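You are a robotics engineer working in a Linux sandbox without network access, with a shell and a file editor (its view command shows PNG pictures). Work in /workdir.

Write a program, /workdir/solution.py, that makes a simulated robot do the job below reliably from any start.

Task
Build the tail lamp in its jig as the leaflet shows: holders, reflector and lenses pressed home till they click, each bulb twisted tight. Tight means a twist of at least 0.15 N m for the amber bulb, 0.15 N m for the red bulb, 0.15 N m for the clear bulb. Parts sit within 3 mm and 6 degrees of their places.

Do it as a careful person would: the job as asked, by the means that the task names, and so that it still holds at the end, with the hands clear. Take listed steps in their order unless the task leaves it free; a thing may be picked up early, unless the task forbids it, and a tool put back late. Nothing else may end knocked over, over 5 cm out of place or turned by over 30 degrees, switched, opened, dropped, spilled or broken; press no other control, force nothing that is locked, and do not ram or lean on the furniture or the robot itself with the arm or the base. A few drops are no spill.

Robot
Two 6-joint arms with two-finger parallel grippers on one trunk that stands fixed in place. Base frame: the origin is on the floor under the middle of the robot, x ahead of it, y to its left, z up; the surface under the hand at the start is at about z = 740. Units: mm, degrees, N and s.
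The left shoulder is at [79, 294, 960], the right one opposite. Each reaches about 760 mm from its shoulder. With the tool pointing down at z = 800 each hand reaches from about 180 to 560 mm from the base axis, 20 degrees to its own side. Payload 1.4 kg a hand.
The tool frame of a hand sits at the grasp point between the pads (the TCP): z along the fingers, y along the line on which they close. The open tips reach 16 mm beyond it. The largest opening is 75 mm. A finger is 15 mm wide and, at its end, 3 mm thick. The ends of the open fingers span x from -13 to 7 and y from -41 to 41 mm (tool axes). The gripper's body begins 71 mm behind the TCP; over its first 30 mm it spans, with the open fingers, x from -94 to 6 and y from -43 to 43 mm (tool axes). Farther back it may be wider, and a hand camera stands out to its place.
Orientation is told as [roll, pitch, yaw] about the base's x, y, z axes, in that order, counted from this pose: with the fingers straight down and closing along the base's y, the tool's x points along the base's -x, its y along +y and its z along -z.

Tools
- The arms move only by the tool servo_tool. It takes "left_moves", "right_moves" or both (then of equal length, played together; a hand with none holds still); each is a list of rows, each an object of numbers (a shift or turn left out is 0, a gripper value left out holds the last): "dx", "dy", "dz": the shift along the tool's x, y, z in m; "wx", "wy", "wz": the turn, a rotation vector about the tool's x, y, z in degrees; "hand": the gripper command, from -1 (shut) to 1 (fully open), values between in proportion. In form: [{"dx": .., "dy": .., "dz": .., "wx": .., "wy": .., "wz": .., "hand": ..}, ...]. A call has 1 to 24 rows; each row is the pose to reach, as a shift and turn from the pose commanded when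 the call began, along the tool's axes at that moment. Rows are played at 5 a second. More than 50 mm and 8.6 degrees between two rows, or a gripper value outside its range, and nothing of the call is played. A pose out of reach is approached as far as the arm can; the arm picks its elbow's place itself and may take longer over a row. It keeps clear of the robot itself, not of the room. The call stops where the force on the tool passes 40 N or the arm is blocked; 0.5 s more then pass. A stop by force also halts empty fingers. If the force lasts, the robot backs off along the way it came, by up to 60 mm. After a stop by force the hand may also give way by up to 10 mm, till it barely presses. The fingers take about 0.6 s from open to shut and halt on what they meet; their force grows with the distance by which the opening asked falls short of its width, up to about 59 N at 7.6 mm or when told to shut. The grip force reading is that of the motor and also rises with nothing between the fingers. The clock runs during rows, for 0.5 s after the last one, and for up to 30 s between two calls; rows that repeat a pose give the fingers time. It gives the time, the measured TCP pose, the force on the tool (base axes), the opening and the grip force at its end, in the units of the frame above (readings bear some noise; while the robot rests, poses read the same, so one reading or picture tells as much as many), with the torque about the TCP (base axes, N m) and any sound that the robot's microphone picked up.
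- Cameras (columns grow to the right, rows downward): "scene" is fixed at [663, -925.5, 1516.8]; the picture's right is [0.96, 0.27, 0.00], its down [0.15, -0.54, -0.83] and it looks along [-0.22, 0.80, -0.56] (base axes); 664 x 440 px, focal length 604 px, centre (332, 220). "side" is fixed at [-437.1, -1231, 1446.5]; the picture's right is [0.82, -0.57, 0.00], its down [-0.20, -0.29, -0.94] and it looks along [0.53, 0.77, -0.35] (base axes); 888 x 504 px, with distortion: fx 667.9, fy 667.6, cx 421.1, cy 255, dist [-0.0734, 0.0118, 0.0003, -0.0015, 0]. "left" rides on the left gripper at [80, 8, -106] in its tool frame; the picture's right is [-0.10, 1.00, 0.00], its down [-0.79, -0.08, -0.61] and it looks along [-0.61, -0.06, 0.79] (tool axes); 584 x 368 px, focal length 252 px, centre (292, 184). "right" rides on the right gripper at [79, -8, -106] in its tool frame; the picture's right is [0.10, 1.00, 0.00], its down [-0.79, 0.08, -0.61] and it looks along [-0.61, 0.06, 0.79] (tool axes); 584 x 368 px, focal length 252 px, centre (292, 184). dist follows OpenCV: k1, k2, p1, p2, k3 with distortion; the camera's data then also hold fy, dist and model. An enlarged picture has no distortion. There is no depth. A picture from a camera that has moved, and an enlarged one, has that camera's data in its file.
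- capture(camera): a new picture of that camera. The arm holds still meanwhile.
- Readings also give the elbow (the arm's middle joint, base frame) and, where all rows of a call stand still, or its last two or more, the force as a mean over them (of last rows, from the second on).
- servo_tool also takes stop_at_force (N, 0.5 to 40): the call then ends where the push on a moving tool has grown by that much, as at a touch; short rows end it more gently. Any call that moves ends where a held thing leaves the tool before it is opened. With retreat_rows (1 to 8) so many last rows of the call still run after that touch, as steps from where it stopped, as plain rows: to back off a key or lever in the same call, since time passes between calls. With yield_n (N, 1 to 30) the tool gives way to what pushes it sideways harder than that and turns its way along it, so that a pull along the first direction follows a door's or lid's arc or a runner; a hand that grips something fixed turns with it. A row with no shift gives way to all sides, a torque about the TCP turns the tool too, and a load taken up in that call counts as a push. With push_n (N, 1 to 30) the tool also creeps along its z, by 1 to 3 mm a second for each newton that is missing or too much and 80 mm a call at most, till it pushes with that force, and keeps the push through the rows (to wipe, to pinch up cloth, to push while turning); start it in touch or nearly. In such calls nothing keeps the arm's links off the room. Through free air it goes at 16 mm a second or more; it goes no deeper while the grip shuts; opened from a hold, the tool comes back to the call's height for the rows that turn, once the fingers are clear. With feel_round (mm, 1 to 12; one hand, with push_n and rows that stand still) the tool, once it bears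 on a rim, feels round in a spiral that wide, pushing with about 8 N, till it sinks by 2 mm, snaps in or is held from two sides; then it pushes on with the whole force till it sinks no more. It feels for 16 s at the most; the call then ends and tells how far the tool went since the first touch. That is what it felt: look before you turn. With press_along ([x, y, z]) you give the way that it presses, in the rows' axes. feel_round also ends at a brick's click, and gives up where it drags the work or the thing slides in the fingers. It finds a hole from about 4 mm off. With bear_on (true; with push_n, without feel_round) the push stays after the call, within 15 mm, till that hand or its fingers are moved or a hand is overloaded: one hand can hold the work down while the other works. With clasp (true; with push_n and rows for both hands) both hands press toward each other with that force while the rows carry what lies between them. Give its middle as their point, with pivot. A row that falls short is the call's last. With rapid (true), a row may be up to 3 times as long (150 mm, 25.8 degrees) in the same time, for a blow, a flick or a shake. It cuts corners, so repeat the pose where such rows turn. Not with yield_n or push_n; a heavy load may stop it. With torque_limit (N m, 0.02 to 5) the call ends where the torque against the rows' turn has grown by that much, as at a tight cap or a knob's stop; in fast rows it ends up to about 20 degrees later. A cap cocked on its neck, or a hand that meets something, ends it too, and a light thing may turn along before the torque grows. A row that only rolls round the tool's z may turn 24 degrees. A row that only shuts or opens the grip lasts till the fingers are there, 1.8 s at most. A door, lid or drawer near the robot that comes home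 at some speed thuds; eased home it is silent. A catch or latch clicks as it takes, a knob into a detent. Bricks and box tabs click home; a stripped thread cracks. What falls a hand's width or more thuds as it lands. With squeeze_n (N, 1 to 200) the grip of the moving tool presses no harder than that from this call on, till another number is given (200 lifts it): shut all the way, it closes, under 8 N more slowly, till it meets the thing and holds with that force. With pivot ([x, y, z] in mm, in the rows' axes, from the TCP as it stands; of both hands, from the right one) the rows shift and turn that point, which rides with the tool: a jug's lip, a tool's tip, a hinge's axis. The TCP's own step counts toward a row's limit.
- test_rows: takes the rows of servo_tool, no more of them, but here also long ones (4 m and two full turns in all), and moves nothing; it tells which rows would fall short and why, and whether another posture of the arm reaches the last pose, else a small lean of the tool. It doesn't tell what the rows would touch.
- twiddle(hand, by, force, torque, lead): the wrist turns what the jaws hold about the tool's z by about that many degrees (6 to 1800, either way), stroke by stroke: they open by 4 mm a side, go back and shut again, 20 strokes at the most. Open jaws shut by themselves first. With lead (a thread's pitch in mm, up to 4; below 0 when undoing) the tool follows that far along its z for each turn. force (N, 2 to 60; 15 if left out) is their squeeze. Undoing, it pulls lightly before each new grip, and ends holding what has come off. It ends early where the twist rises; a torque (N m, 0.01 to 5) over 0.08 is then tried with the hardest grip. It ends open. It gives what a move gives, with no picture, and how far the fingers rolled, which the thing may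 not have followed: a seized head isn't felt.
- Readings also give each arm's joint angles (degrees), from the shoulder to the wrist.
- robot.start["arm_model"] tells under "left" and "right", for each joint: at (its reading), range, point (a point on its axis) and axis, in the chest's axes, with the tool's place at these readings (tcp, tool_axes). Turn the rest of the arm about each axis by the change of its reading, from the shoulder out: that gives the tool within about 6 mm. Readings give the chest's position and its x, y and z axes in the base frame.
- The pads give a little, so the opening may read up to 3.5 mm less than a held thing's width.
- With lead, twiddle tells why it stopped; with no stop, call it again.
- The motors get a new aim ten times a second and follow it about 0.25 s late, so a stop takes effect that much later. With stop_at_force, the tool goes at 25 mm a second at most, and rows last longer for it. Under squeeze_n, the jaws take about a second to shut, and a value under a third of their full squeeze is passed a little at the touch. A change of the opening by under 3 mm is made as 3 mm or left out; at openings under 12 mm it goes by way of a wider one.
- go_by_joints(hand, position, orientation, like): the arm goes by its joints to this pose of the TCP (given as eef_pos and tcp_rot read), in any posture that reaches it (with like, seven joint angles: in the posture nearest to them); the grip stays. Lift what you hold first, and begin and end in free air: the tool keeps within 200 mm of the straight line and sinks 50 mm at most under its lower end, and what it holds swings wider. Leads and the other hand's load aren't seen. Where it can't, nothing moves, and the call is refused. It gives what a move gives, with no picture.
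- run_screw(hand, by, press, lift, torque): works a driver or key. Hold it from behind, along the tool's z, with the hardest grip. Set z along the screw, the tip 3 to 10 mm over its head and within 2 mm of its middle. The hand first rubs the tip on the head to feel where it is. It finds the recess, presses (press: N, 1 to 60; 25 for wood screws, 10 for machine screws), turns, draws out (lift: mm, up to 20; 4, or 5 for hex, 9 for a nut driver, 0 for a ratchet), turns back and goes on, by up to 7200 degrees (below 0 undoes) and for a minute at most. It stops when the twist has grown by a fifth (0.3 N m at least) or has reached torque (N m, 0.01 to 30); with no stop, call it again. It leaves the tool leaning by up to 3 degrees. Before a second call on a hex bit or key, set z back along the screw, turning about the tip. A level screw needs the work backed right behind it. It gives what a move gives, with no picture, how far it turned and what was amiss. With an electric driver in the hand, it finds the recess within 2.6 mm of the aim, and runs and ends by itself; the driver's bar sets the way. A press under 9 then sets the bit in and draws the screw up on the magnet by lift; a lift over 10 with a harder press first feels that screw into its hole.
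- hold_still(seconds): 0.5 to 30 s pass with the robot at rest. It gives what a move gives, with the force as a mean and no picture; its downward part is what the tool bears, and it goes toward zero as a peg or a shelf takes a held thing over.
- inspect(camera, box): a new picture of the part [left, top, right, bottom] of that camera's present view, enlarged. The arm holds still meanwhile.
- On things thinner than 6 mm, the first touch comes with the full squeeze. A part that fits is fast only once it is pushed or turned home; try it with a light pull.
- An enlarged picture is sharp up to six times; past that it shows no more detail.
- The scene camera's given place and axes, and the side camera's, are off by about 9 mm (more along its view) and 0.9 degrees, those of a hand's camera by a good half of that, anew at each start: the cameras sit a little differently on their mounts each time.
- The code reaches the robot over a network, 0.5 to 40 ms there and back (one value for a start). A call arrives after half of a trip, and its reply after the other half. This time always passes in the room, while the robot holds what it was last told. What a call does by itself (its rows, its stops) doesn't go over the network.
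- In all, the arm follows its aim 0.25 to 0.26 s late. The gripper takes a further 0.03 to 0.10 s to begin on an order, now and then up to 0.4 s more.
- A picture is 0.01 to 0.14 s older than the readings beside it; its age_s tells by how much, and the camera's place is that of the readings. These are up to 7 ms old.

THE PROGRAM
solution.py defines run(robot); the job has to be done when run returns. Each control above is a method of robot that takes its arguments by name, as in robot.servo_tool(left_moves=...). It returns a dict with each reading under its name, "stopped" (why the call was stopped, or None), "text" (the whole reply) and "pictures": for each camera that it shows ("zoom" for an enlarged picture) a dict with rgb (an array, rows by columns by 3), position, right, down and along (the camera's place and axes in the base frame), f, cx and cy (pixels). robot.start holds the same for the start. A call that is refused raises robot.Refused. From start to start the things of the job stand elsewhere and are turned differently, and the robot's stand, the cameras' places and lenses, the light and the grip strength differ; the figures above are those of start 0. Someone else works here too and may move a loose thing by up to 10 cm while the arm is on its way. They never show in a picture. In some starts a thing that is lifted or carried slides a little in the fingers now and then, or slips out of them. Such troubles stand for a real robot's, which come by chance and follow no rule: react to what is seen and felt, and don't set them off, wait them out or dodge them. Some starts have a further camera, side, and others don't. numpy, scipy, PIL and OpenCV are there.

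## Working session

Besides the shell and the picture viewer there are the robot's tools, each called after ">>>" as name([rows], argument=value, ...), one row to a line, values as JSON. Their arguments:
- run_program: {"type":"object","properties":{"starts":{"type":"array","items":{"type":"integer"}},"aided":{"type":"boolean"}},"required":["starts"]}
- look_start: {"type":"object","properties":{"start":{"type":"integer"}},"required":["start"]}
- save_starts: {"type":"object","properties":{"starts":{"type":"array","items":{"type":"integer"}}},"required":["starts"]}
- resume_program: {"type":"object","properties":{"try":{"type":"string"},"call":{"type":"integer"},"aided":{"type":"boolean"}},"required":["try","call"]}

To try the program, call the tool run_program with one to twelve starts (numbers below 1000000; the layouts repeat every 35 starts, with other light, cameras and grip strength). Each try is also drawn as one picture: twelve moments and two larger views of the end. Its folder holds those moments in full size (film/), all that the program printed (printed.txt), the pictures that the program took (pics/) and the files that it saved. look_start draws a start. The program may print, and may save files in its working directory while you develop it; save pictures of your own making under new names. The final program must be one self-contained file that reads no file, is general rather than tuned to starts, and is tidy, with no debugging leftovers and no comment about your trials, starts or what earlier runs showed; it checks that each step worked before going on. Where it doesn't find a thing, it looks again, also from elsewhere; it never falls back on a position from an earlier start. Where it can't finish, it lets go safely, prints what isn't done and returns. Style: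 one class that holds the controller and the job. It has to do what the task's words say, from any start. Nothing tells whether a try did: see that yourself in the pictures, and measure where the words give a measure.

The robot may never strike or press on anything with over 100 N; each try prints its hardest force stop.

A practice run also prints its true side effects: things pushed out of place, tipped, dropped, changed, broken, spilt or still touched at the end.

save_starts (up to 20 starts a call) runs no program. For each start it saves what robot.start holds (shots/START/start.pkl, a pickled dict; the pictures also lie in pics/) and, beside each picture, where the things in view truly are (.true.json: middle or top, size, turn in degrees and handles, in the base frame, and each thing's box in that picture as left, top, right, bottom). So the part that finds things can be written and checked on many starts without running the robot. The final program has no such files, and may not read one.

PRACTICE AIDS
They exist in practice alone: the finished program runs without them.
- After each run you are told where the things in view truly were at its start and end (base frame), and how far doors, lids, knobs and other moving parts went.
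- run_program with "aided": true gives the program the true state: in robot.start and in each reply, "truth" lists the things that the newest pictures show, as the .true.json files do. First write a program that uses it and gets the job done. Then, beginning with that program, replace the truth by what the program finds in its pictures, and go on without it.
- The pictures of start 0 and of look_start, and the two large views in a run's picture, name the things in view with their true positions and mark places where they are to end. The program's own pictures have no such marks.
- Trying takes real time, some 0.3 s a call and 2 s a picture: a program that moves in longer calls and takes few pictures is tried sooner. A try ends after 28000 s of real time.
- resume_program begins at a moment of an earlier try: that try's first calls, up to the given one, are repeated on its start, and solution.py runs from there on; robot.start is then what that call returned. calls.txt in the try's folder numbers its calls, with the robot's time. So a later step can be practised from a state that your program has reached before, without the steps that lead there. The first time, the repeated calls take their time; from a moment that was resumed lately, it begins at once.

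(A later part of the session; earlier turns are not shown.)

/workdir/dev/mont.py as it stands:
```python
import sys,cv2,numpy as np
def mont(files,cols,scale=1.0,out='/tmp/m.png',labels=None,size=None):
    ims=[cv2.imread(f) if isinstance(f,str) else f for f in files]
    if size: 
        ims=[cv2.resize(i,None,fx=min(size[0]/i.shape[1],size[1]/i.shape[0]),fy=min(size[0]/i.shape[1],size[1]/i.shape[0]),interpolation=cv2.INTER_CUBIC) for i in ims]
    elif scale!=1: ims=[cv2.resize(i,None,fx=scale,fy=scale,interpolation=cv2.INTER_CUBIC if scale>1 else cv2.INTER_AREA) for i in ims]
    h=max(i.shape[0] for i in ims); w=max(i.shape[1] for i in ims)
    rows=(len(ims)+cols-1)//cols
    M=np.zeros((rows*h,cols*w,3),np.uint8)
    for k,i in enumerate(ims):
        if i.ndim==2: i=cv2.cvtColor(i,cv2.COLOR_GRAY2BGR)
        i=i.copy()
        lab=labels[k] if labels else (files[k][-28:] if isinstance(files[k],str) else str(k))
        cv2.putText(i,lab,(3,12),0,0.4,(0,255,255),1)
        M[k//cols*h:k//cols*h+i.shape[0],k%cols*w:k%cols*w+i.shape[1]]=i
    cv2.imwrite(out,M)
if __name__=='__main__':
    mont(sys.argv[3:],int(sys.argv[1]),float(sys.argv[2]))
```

```bash
cd /workdir; cat src/70_seating.py src/80_job.py; cat dev/harness.py dev/full.py dev/res.sh dev/res.py dev/build.py
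```

```text
    # ------------------------------------------------------------ seating the parts

    def lamp_shift(self, view):
        """By what motion the jig and the lamp in it lie off their known place in a view, if they show."""
        lamp = self.jig
        if self.housing.home:
            shape = join(lamp.shape, moved(self.housing.shape, inv(lamp.T) @ self.housing.T))
            lamp = Record(**{**vars(lamp), "shape": shape, "members": [self.housing]})
        fit = self.refit(view, lamp, lamp.T, self.spread(lamp, lamp.T, 1.8, 1.2, .4, .5), 3)
        return fit.T @ inv(lamp.T) if fit and fit.found > .42 else None

    def line_up(self, thing, hand, height):
        """The tool's pose that seats the held thing, as seen from so high over its seat."""
        seat = self.seat(thing)
        points = np.vstack([apply(shift(z=z) @ seat, thing.corners) for z in (0, height)])
        view = self.picture(hand, points, 2.2)
        self.check_grip(view)
        off = self.lamp_shift(view)
        if off is None:
            off = self.lamp_shift(self.picture(hand))
        return None if off is None else self.upright(hand, off @ seat)

    def clicked(self):
        return any("snap" in line or "click" in line for line in self.heard)

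    def bear(self, hand, T, load):
        """Bears down with a load at the height that the tool has got to, or eases off there."""
        height = self.tool(hand)[2, 3] + FLEX * (self.reading[hand + "_wrist_force"][2] - load)
        return self.play(hand, [shift(z=height - T[2, 3]) @ T], None, 1, load=load)

    def press(self, hand):
        """Presses the held thing straight down, harder and harder, till it clicks."""
        start = self.aim(hand)
        self.jaws(hand, 0, FIRM)
        for load in (8, 14, 19, 23, 27, 31, 34, 34):
            if self.clicked() or self.bear(hand, start, load):
                break
        self.bear(hand, start, 2)

    def insert(self, thing, move):
        """Brings the held thing into its seat, presses it if it has to click, and lets go of it there."""
        hand, fit = move.hand, FITS[thing.kind]
        if not self.travel(hand, shift(z=fit.entry + 30) @ move.release, rest=2) or not self.still_holds(hand):
            return False
        goal = self.line_up(thing, hand, fit.entry + 30)
        self.heard.clear()
        for x, y, _ in np.vstack([np.zeros((2, 3)), ring(1.2 * fit.play, 0, n=6)[[0, 3, 1, 4, 2, 5]]]):
            if goal is None or self.steer(hand, shift(z=fit.entry + 6) @ goal, 2) or not self.still_holds(hand):
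                break
            goal = self.line_up(thing, hand, fit.entry + 6)
            if goal is None:
                break
            self.steer(hand, shift(x, y, fit.entry + 2) @ goal, fit.play / 2.4)
            left = self.lower(hand, shift(x, y, fit.catch - 5) @ goal) + fit.catch - 5
            if fit.clicks and left < fit.entry + 3:
                self.press(hand)
            if self.still_holds(hand) and (self.clicked() or left < (fit.entry + fit.catch) / 2):
                self.let_go(hand, fit.gap)
                return True
        self.rise(hand, HOVER - 15)
        return False

    def sight_seated(self, view, thing, expected):
        """Where a view shows a thing that is expected in or on its seat, if it does."""
        off = self.lamp_shift(view)
        fit = off is not None and self.refit(view, thing, off @ expected, self.spread(thing, expected, 1.8, 2.5, 3, 2), 3.5)
        return self.untwisted(thing, inv(off) @ fit.T, expected) if fit and fit.found > .5 else None

    def check_housing(self, hand):
        """Looks at the housing, from other sides if need be, and notes whether it sits in the jig."""
        housing, housing.home = self.housing, False
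        for yaw in (None, -60 * SIDE[hand], 40 * SIDE[hand]):
            view = self.look(hand, self.jig.T[:3, 3], 240, apply(self.jig.T, self.jig.corners), yaw, opening=FULL_OPEN)
            T = self.sight_seated(view, housing, self.jig.T)
            if T is not None and np.less(self.apart(housing, T, self.jig.T), (3, 2.5)).all():
                housing.T, housing.home = T, True
                break
        return housing.home

    def overhead(self, thing, longest=0):
        """The easiest grasp from above of a seated thing, and how far it can turn clockwise from there."""
        relief, moves = self.relief(thing), []
        for hand in SIDE:
            for grasp in (grasp for grasp in thing.grasps if abs(grasp.lean) <= 36):
                poses = grasp.poses[::-1]
                cost = worst = self.tool_costs(hand, thing.T @ poses, grasp.width, relief) + abs(grasp.lean) / 12
                for k in range(longest // 15 + 1):
                    worst = np.maximum(worst, np.roll(cost, -k))
                    if k >= 2 or not longest:
                        moves.append(Record(hand=hand, grasp=grasp, grip=inv(poses[worst.argmin()]), stroke=15 * k,
                                            cost=worst.min() + longest / (15 * k or 1)))
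        return min(moves, key=lambda move: move.cost)

    def take_seated(self, thing, move):
        """Grips a thing that stands in its seat."""
        if not self.travel(move.hand, shift(z=40) @ thing.T @ inv(move.grip), min(move.grasp.width + 30, FULL_OPEN), 2):
            return False
        T = self.sight_seated(self.picture(move.hand, self.surroundings(thing, 30)), thing, thing.T)
        if T is not None:
            thing.T = T
        return T is not None and self.take(thing, move, FIRM)

    def press_again(self, thing):
        """Sets a thing straight that stands in its seat, and presses it home from above."""
        move = self.overhead(thing)
        if self.take_seated(thing, move):
            goal = self.upright(move.hand, self.seat(thing))
            self.play(move.hand, [shift(z=self.tool(move.hand)[2, 3] - goal[2, 3]) @ goal], None, 1)
            self.press(move.hand)
            self.let_go(move.hand, FITS[thing.kind].gap)
        return self.clicked()

    def tighten(self, bulb):
        """Twists a bulb that stands in its holder till the torque stops the hand.

        The hand bears on it meanwhile, which keeps the holder from turning along."""
        turned, stopped = 0, ""
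        while turned < 500 and "torque" not in stopped:
            move = self.overhead(bulb, 165)
            if not self.take_seated(bulb, move):
                return False
            hand, start = move.hand, self.tool(move.hand)
            self.bear(hand, start, BEARING / 2)
            self.bear(hand, start, BEARING)
            axis = shift(*apply(start @ bulb.grip, (0, 0, GLOBE_Z)))
            path = axis @ turn(2, -np.arange(5, move.stroke + 1, 5)) @ inv(axis) @ self.aim(hand)
            stopped = self.play(hand, path, None, 1, load=BEARING, torque_limit=TORQUE) or ""
            self.bear(hand, self.tool(hand), 2)
            standing = bulb.T
            self.let_go(hand)
            bulb.T, turned = standing, turned + move.stroke
        return "torque" in stopped

    # ------------------------------------------------------------ the job

    def fetch(self, thing):
        """Gets a thing into a grasp that can seat it and gives that move.  A thing in the way only goes aside."""
        aside = thing.aside
        for _ in range(10):
            if not self.holder_of(thing):
                if aside and not thing.aside or not self.locate(thing):
                    break
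                move = self.plan(thing)
                if move.cost > HOPELESS or not self.pick(thing, move):
                    continue
            else:
                move = self.plan(thing)
            if move.final:
                return move
            self.set_down(thing, move)
        return None

    def on_jig(self, thing):
        corners = apply(inv(self.jig.T) @ thing.T, thing.corners)
        return (np.abs(corners[:, :2]) < self.jig.corners.max(0)[:2]).all(1).any()

    def clear_jig(self):
        """Moves aside what lies on the jig.  Tells whether it is then bare."""
        for _ in range(12):
            there = [t for t in self.loose() if t.T is not None and t.kind != "housing" and self.on_jig(t)]
            if not there:
                return True
            thing = max(there, key=lambda t: apply(t.T, t.corners)[:, 2].max())
            thing.aside = True
            self.fetch(thing)
        return False

    def install(self, thing):
        """Fetches, seats and fastens one part, and sees that it sits."""
        move = (thing is not self.housing or self.clear_jig()) and self.fetch(thing)
        if not move or not self.insert(thing, move):
            return False
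        if thing is self.housing:
            return self.check_housing(move.hand)
        if not (self.tighten(thing) if thing.kind == "bulb" else self.clicked() or self.press_again(thing)):
            return False
        seat = self.seat(thing)
        self.housing.shape = join(self.housing.shape, moved(thing.shape, inv(self.housing.T) @ seat))
        thing.T, thing.home = None, True
        self.check_housing(move.hand)
        return True

    def lay_down(self):
        """Puts what is still held on the bench."""
        for hand in SIDE:
            for _ in range(3):
                if self.held[hand]:
                    self.held[hand].aside = True
                    self.set_down(self.held[hand], self.plan(self.held[hand]))

    def build(self, parts):
        """Installs the parts in their order; a part that fails is tried anew a few times."""
        while not all(thing.home for thing in parts):
            thing = next(thing for thing in parts if not thing.home)
            thing.tries += 1
            if thing.tries > 5:
                return
            if not self.install(thing):
                self.lay_down()
                if self.housing.home:
                    self.check_housing("left" if self.jig.T[1, 3] > 0 else "right")

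    def run(self):
        parts = sorted((t for t in self.things.values() if t.kind in FITS), key=lambda t: list(FITS).index(t.kind))
        self.survey()
        self.build(parts)
        for hand in SIDE:
            self.travel(hand, self.parking(hand))
        undone = [thing.name for thing in parts if not thing.home]
        print("Not done: " + ", ".join(undone) if undone else "The tail lamp is built.")
from devtools import *
import os,traceback
LOG=open('log.txt','a',buffering=1)
def say(*a,show=False):
    print(*a,file=LOG)
    if show: print(*a)
class Dev(TailLampJob):
    truth={}; npic=0; ncall=0
    def call(s,name,**kw):
        r=super().call(name,**kw); s.ncall+=1
        for t in r.get('truth') or []: s.truth[t['name']]=t
        if name=='test_rows' and 'short' in r['text']: say('  test',r['text'][:120])
        if 'clock' in r and name not in('capture','inspect'):
            h='left' if 'left_moves' in kw or kw.get('hand')=='left' else 'right'
            o=' '.join(f'{k[:4]}{v}' for k,v in kw.items() if not k.endswith('_moves')); n=len(kw.get(h+'_moves',[]))
            extra=[l.replace('the force on the tool changed by as much as was asked; the commanded pose now lies on the row\'s line, as far','FORCE..')[:150] for l in r['text'].splitlines() if not l.startswith(('clock','left_','right_','chest','truth','left joints','right joints'))]
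            extra=[l.split('..')[0] for l in extra]
            say(f"  #{s.ncall} t{r['clock']:.0f} {h[0]}{name if name!='servo_tool' else n} {o} at{s.tool(h)[:3,3]} F{np.array(r[h+'_wrist_force'])} M{r[h+'_moment'][2]} w{r[h+'_width']} g{r[h+'_grip_force']:.0f}",' | '.join(extra)[:400])
        return r
    def refit(s,view,thing,T,cov,reach):
        f=super().refit(view,thing,T,cov,reach); tr=s.truth.get(NAMES.get(thing.name,thing.name))
        say(f' refit {thing.name}',None if not f else f"q{f.quality:.2f} found{f.found:.2f} col{f.colour:.2f} n{f.count} d{(apply(f.T,thing.middle)-apply(T,thing.middle))} rot{between(T,f.T)[3:]}",f'#{s.ncall}',f"true{tr['centre']} tilt{tr['tilt']} mine{apply(f.T,thing.middle)}" if tr and f else '')
        if f:
            view.items=getattr(view,'items',[])+[(Record(edges=f.points),f.T,f.hits)]; os.makedirs('ov',exist_ok=True); cv2.imwrite(f'ov/{s.ncall:03d}.png',dots(view,view.items))
        return f
    def accept(s,thing,fit,least):
        ok=TailLampJob.accept(thing,fit,least); t=s.truth.get(NAMES.get(thing.name,thing.name))
        say(f' accept {thing.name} {ok}',None if not fit else f"q{fit.quality:.2f} at{apply(fit.T,thing.middle)} tilt{angle_between(fit.T[:3,2],(0,0,1)):.0f}", '' if not(t and fit) else f"err{apply(fit.T,thing.middle)-t['centre']} ttilt{t['tilt']}",f'#{s.ncall}')
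        return ok
    def plan(s,thing):
        m=super().plan(thing); say(f" plan {thing.name} {m.hand} lean{m.grasp.lean} cost{m.cost:.1f} final={m.final} to{m.release[:3,3]}"); return m
    def save(s,name='state.pkl'):
        pickle.dump({k:v for k,v in s.__dict__.items() if k not in('robot','reading')}|{'start':s.robot.start},open(name,'wb'))
    def restore(s,path):
        d=pickle.load(open(path,'rb')); st=d.pop('start'); fresh=s.things; s.__dict__.update(d); s.reading=s.robot.start
        for n,t in s.things.items():
            t.tries=0
            for k in ('rests','grasps')+(() if n=='housing' else ('shape','corners')):
                if hasattr(fresh[n],k): setattr(t,k,getattr(fresh[n],k))
        s.housing=s.things['housing']
        for t in s.things.values():
            if t.home and t.T is not None and t is not s.housing: s.housing.shape=join(s.housing.shape,moved(t.shape,inv(s.housing.T)@t.T)); t.T=None
        real=s.robot
        class R:
            start=st
            def __getattr__(_,n): return getattr(real,n)
        s.robot=R()
    def install(s,thing):
        os.makedirs('st',exist_ok=True); s.save(f'st/{s.ncall}.pkl'); return super().install(thing)
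def traced(name):
    f=getattr(Dev,name)
    def g(s,*a,**k):
        lab=next((x.name for x in a if hasattr(x,'name')),''); r=f(s,*a,**k)
        v=r if isinstance(r,(bool,np.bool_,type(None))) else between(s.seat(a[1]),r) if name=='sight_seated' else (r.hand,r.grasp.lean,r.stroke,round(r.cost,1)) if name=='overhead' else 'ok'
        say(f'= {name} {lab} -> {v} #{s.ncall} t{s.reading["clock"]:.0f}'); return r
    setattr(Dev,name,g)
for n in 'survey pick set_down insert sight_seated check_housing press_again tighten install clear_jig locate search overhead'.split(): traced(n)
def dots(view,items):
    im=view.rgb[...,::-1].copy()
    for sh,T,hits in items:
        for p,h in zip(pixels(view,T,sh.edges).round().astype(int),hits):
            if 0<=p[1]<im.shape[0] and 0<=p[0]<im.shape[1]: im[p[1],p[0]]=(0,255,0) if h else (255,0,255)
    return im
def resumed(robot,path):
    d=pickle.load(open(path,'rb')); j=Dev(Fake(d['start'])); j.robot=robot; j.restore(path); return j
import sys
sys.path.insert(0,'/workdir/dev')
from harness import *
def run(robot):
    Dev(robot).run()
#!/bin/bash
python3 /workdir/dev/build.py; sed "s/RUN/$1/;s/CALL/$2/" /workdir/dev/res.py > /workdir/solution.py
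import sys
sys.path.insert(0,'/workdir/dev')
from harness import *
def run(robot):
    j=resumed(robot,'/workdir/runs/RUN/st/CALL.pkl'); Dev.survey=lambda s:True; j.run()
import glob
src=''.join(open(f).read() for f in sorted(glob.glob('/workdir/src/*.py')))
open('/workdir/dev/job.py','w').write(src)
```

```bash
cd /workdir; grep -n "#66[0-9] \|#67[0-9] \|#68[0-9] \|#6[678][0-9]$\|plan red lens" runs/025_start0/log.txt | cut -c1-260 | head -60; cat dev/devtools.py; ls runs/025_start0 runs/025_start0/pics | head -20
```

```text
653:  #660 t880 l4 stop10 at[446.7 187.8 809.5] F[ 0.8  0.3 10.7] M-0.03 w55.3 g29 stops so far: 4, the hardest at 43 N
654:  #661 t881 l1 sque50.0 at[446.8 188.3 809.5] F[ 1.3  0.2 11.4] M-0.04 w55.2 g46 stops so far: 4, the hardest at 43 N
655:  #662 t882 l2  at[446.5 188.7 808.8] F[ 2.4 -1.  18. ] M-0.02 w55.2 g46 stops so far: 4, the hardest at 43 N
656:  #663 t883 l2  at[446.7 188.2 807. ] F[ 2.4 -1.6 22.7] M-0.09 w55.2 g46 heard: snap | stops so far: 4, the hardest at 43 N
657:  #664 t884 l2  at[447.  188.  808.6] F[ 1.8 -0.9 10.6] M-0.08 w55.2 g46 stops so far: 4, the hardest at 43 N
658:  #665 t885 l1 sque200 at[446.2 188.6 804.5] F[-1.4  0.8  0.8] M0.01 w62.2 g0 stops so far: 4, the hardest at 43 N
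659:  #666 t886 l2  at[450.1 187.  849.1] F[ 0.9  0.1 -0.9] M-0.03 w62.2 g0 stops so far: 4, the hardest at 43 N
660:= insert amber lens -> True #666 t886
661:  #668 t887 l6  at[438.3 113.1 861.9] F[-2.3  0.9 -0.9] M0.01 w75.0 g0 stops so far: 4, the hardest at 43 N
662: refit jig q0.11 found0.89 col0.13 n350 d[ 0.   0.2 -0.7] rot[-0.2 -0.1 -0. ] #669 
663: refit housing q0.63 found0.77 col0.82 n1523 d[-0.6  0.5  0.3] rot[ 0.9 -0.5 -0.1] #669 true[448.0, 101.0, 760.0] tilt0 mine[446.8 101.5 759.1]
664:= sight_seated housing -> [-0.4 -0.4  0.3  0.9 -0.5 -0.1] #669 t887
665:= check_housing  -> True #669 t887
666:= install amber lens -> True #669 t887
667: plan red lens left lean-24 cost2.4 final=True to[445.9 130.3 810.1]
668:  #671 t890 l6  at[528.6 143.8 860. ] F[-0.4 -0.6 -1. ] M0.02 w75.0 g0 stops so far: 4, the hardest at 43 N
669: accept red lens True q0.99 at[571.7 120.5 768.2] tilt1 err[ 0.7 -1.5  0.2] ttilt0 #672
670:= locate red lens -> True #672 t890
671: plan red lens left lean-24 cost2.2 final=True to[445.9 130.3 810.1]
672:  #674 t891 l4  at[567.5 120.2 846. ] F[-2.   0.3  0.6] M-0.01 w75.0 g0 stops so far: 4, the hardest at 43 N
673: refit red lens q0.96 found0.97 col0.99 n280 d[-0.9 -0.5 -0.5] rot[-0.1  0.1  0. ] #675 true[571.0, 122.0, 768.0] tilt0 mine[570.8 119.9 767.7]
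674:  #676 t893 l5  at[566.2 121.6 813.1] F[0.1 0.  0.8] M-0.01 w67.1 g0 stops so far: 4, the hardest at 43 N
675:  #677 t895 l8 stop10 at[566.3 121.8 783.6] F[ 0.1 -0.3  0.8] M0.0 w67.1 g0 stops so far: 4, the hardest at 43 N
676:  #678 t896 l1 sque30.0 at[566.2 122.2 782.8] F[1.3 0.4 5. ] M0.0 w55.4 g29 stops so far: 4, the hardest at 43 N
677:  #679 t897 l3  at[570.3 120.4 844.3] F[ 0.7 -0.3 -1.1] M0.0 w55.4 g29 stops so far: 4, the hardest at 43 N
678:= pick red lens -> True #679 t897
679:  #681 t901 l17  at[439.4 126.3 849.2] F[-2.6 -1.5  7. ] M0.04 w55.4 g29 stops so far: 4, the hardest at 43 N
680: refit red lens q0.32 found0.51 col0.62 n138 d[-0.2  5.8  6.3] rot[11.9 -0.3  0.3] #682 true[439.0, 124.0, 839.0] tilt22 mine[438.6 127.1 840. ]
681: refit jig q0.49 found0.70 col0.70 n122 d[ 1.4  0.1 -2.2] rot[ 1.1 -0.1  0.3] #682 
682:  #683 t903 l5  at[445.3 123.7 815.5] F[-1.   2.2 13.1] M-0.13 w55.4 g28 stops so far: 4, the hardest at 43 N
683:  #684 t904 l3  at[445.4 122.6 815.1] F[-3.3  2.5 15.7] M-0.15 w55.4 g29 stops so far: 4, the hardest at 43 N
684:  #685 t905 l3  at[445.7 122.6 814.8] F[-2.8  2.5 17.2] M-0.03 w55.4 g29 stops so far: 4, the hardest at 43 N
685:  #686 t906 l3  at[446.3 124.  814.3] F[-2.5  1.  20.4] M-0.11 w55.4 g28 stops so far: 4, the hardest at 43 N
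686: refit red lens q0.20 found0.65 col0.30 n101 d[ 3.9 -6.5  1.3] rot[-0.9  1.1 -1.1] #687 true[446.0, 122.0, 809.0] tilt21 mine[450.3 116.2 806.6]
687: refit jig q0.25 found0.37 col0.68 n171 d[-3.1  4.1  1.7] rot[-0.5  0.4 -0.4] #687 
688: refit jig q0.24 found0.36 col0.67 n171 d[-3.1  4.3  1.7] rot[-0.5  0.5 -0.4] #688 
689:  #689 t908 l2  at[458.8 126.8 851. ] F[-0.7 -2.3 -0.1] M0.05 w55.4 g29 stops so far: 4, the hardest at 43 N
690:= insert red lens -> False #689 t908
691:= install red lens -> False #689 t908
692: plan red lens left lean-24 cost5.9 final=False to[295.    0.4 784.7]
700: plan red lens left lean-24 cost5.9 final=False to[295.   60.4 784.7]
709: plan red lens left lean-24 cost5.9 final=False to[295.  -59.6 784.7]
722: plan red lens left lean-24 cost5.8 final=False to[295.  120.4 784.7]
736: plan red lens left lean0 cost0.2 final=True to[446.8 127.4 811.1]
740: plan red lens left lean0 cost0.2 final=True to[446.8 127.4 811.1]
import sys,pickle,time,cv2,numpy as np
sys.path.insert(0,'/workdir/dev')
from job import *
from mont import mont
from scipy.optimize import least_squares
np.set_printoptions(precision=1,suppress=True,linewidth=170)
def overlay(view,items,scale=1,mask=False):
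    im=cv2.resize(view.rgb[...,::-1],None,fx=scale,fy=scale,interpolation=cv2.INTER_CUBIC)
    if mask:
        c,_=cv2.findContours(cv2.resize(view.mask.astype(np.uint8),im.shape[1::-1],interpolation=cv2.INTER_NEAREST),cv2.RETR_LIST,cv2.CHAIN_APPROX_NONE); cv2.drawContours(im,c,-1,(255,128,0),1)
    for shape,T in items:
        X,u,n,c=visible_edges(view,shape,inv(view.T)@T,np.zeros_like(view.mask))
        for p in ((u+.5)*scale-.5).round().astype(int):
            if 0<=p[1]<im.shape[0] and 0<=p[0]<im.shape[1]: im[p[1],p[0]]=(255,0,255)
    return im
class Fake:
    def __init__(s,start): s.start=start
def start_of(n): return pickle.load(open(f'/workdir/shots/{n}/start.pkl','rb'))
import json,glob
def shot(f):
    p=json.load(open(f[:-3]+'json')); p['rgb']=cv2.imread(f)[...,::-1].copy(); return p
NAMES={'housing':'tail lamp housing','reflector':'red reflector','leaflet':'tail lamp leaflet','board':'bulb board',**{c+' holder':c+' bulb holder' for c in HOLDER_COLOURS}}
def revive(j,v):
    v.smooth=cv2.GaussianBlur(v.rgb.astype(np.float32),(0,0),.6+v.f/2000); v.colours={}; j.place_view(v); return v
def load(run,cls=None):
    d=pickle.load(open(f'/workdir/runs/{run}/data.pkl','rb')); j=(cls or TailLampJob)(Fake(d['start']))
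    j.sightings,j.solved,j.jig.T,j.tint=[s for s in d['sightings'] if s.of_jig],np.resize(d['solved'],30)*(len(d['solved'])==30),d['jig'],d['tint']; j.solved=np.zeros(30); j.calibrate(); [j.sight_fingers(j.make_view(h,d['start']['pictures'][h],75.)) for h in SIDE]
    for v in d['views']+[v for _,v in d['close']]: revive(j,v)
    return j,d
runs/025_start0:
calls.txt
film
film.png
log.txt
ov
pics
printed.txt
solution.py
st

runs/025_start0/pics:
144_zoom.json
144_zoom.png
149_zoom.json
149_zoom.png
153_zoom.json
153_zoom.png
162_zoom.json
162_zoom.png
```

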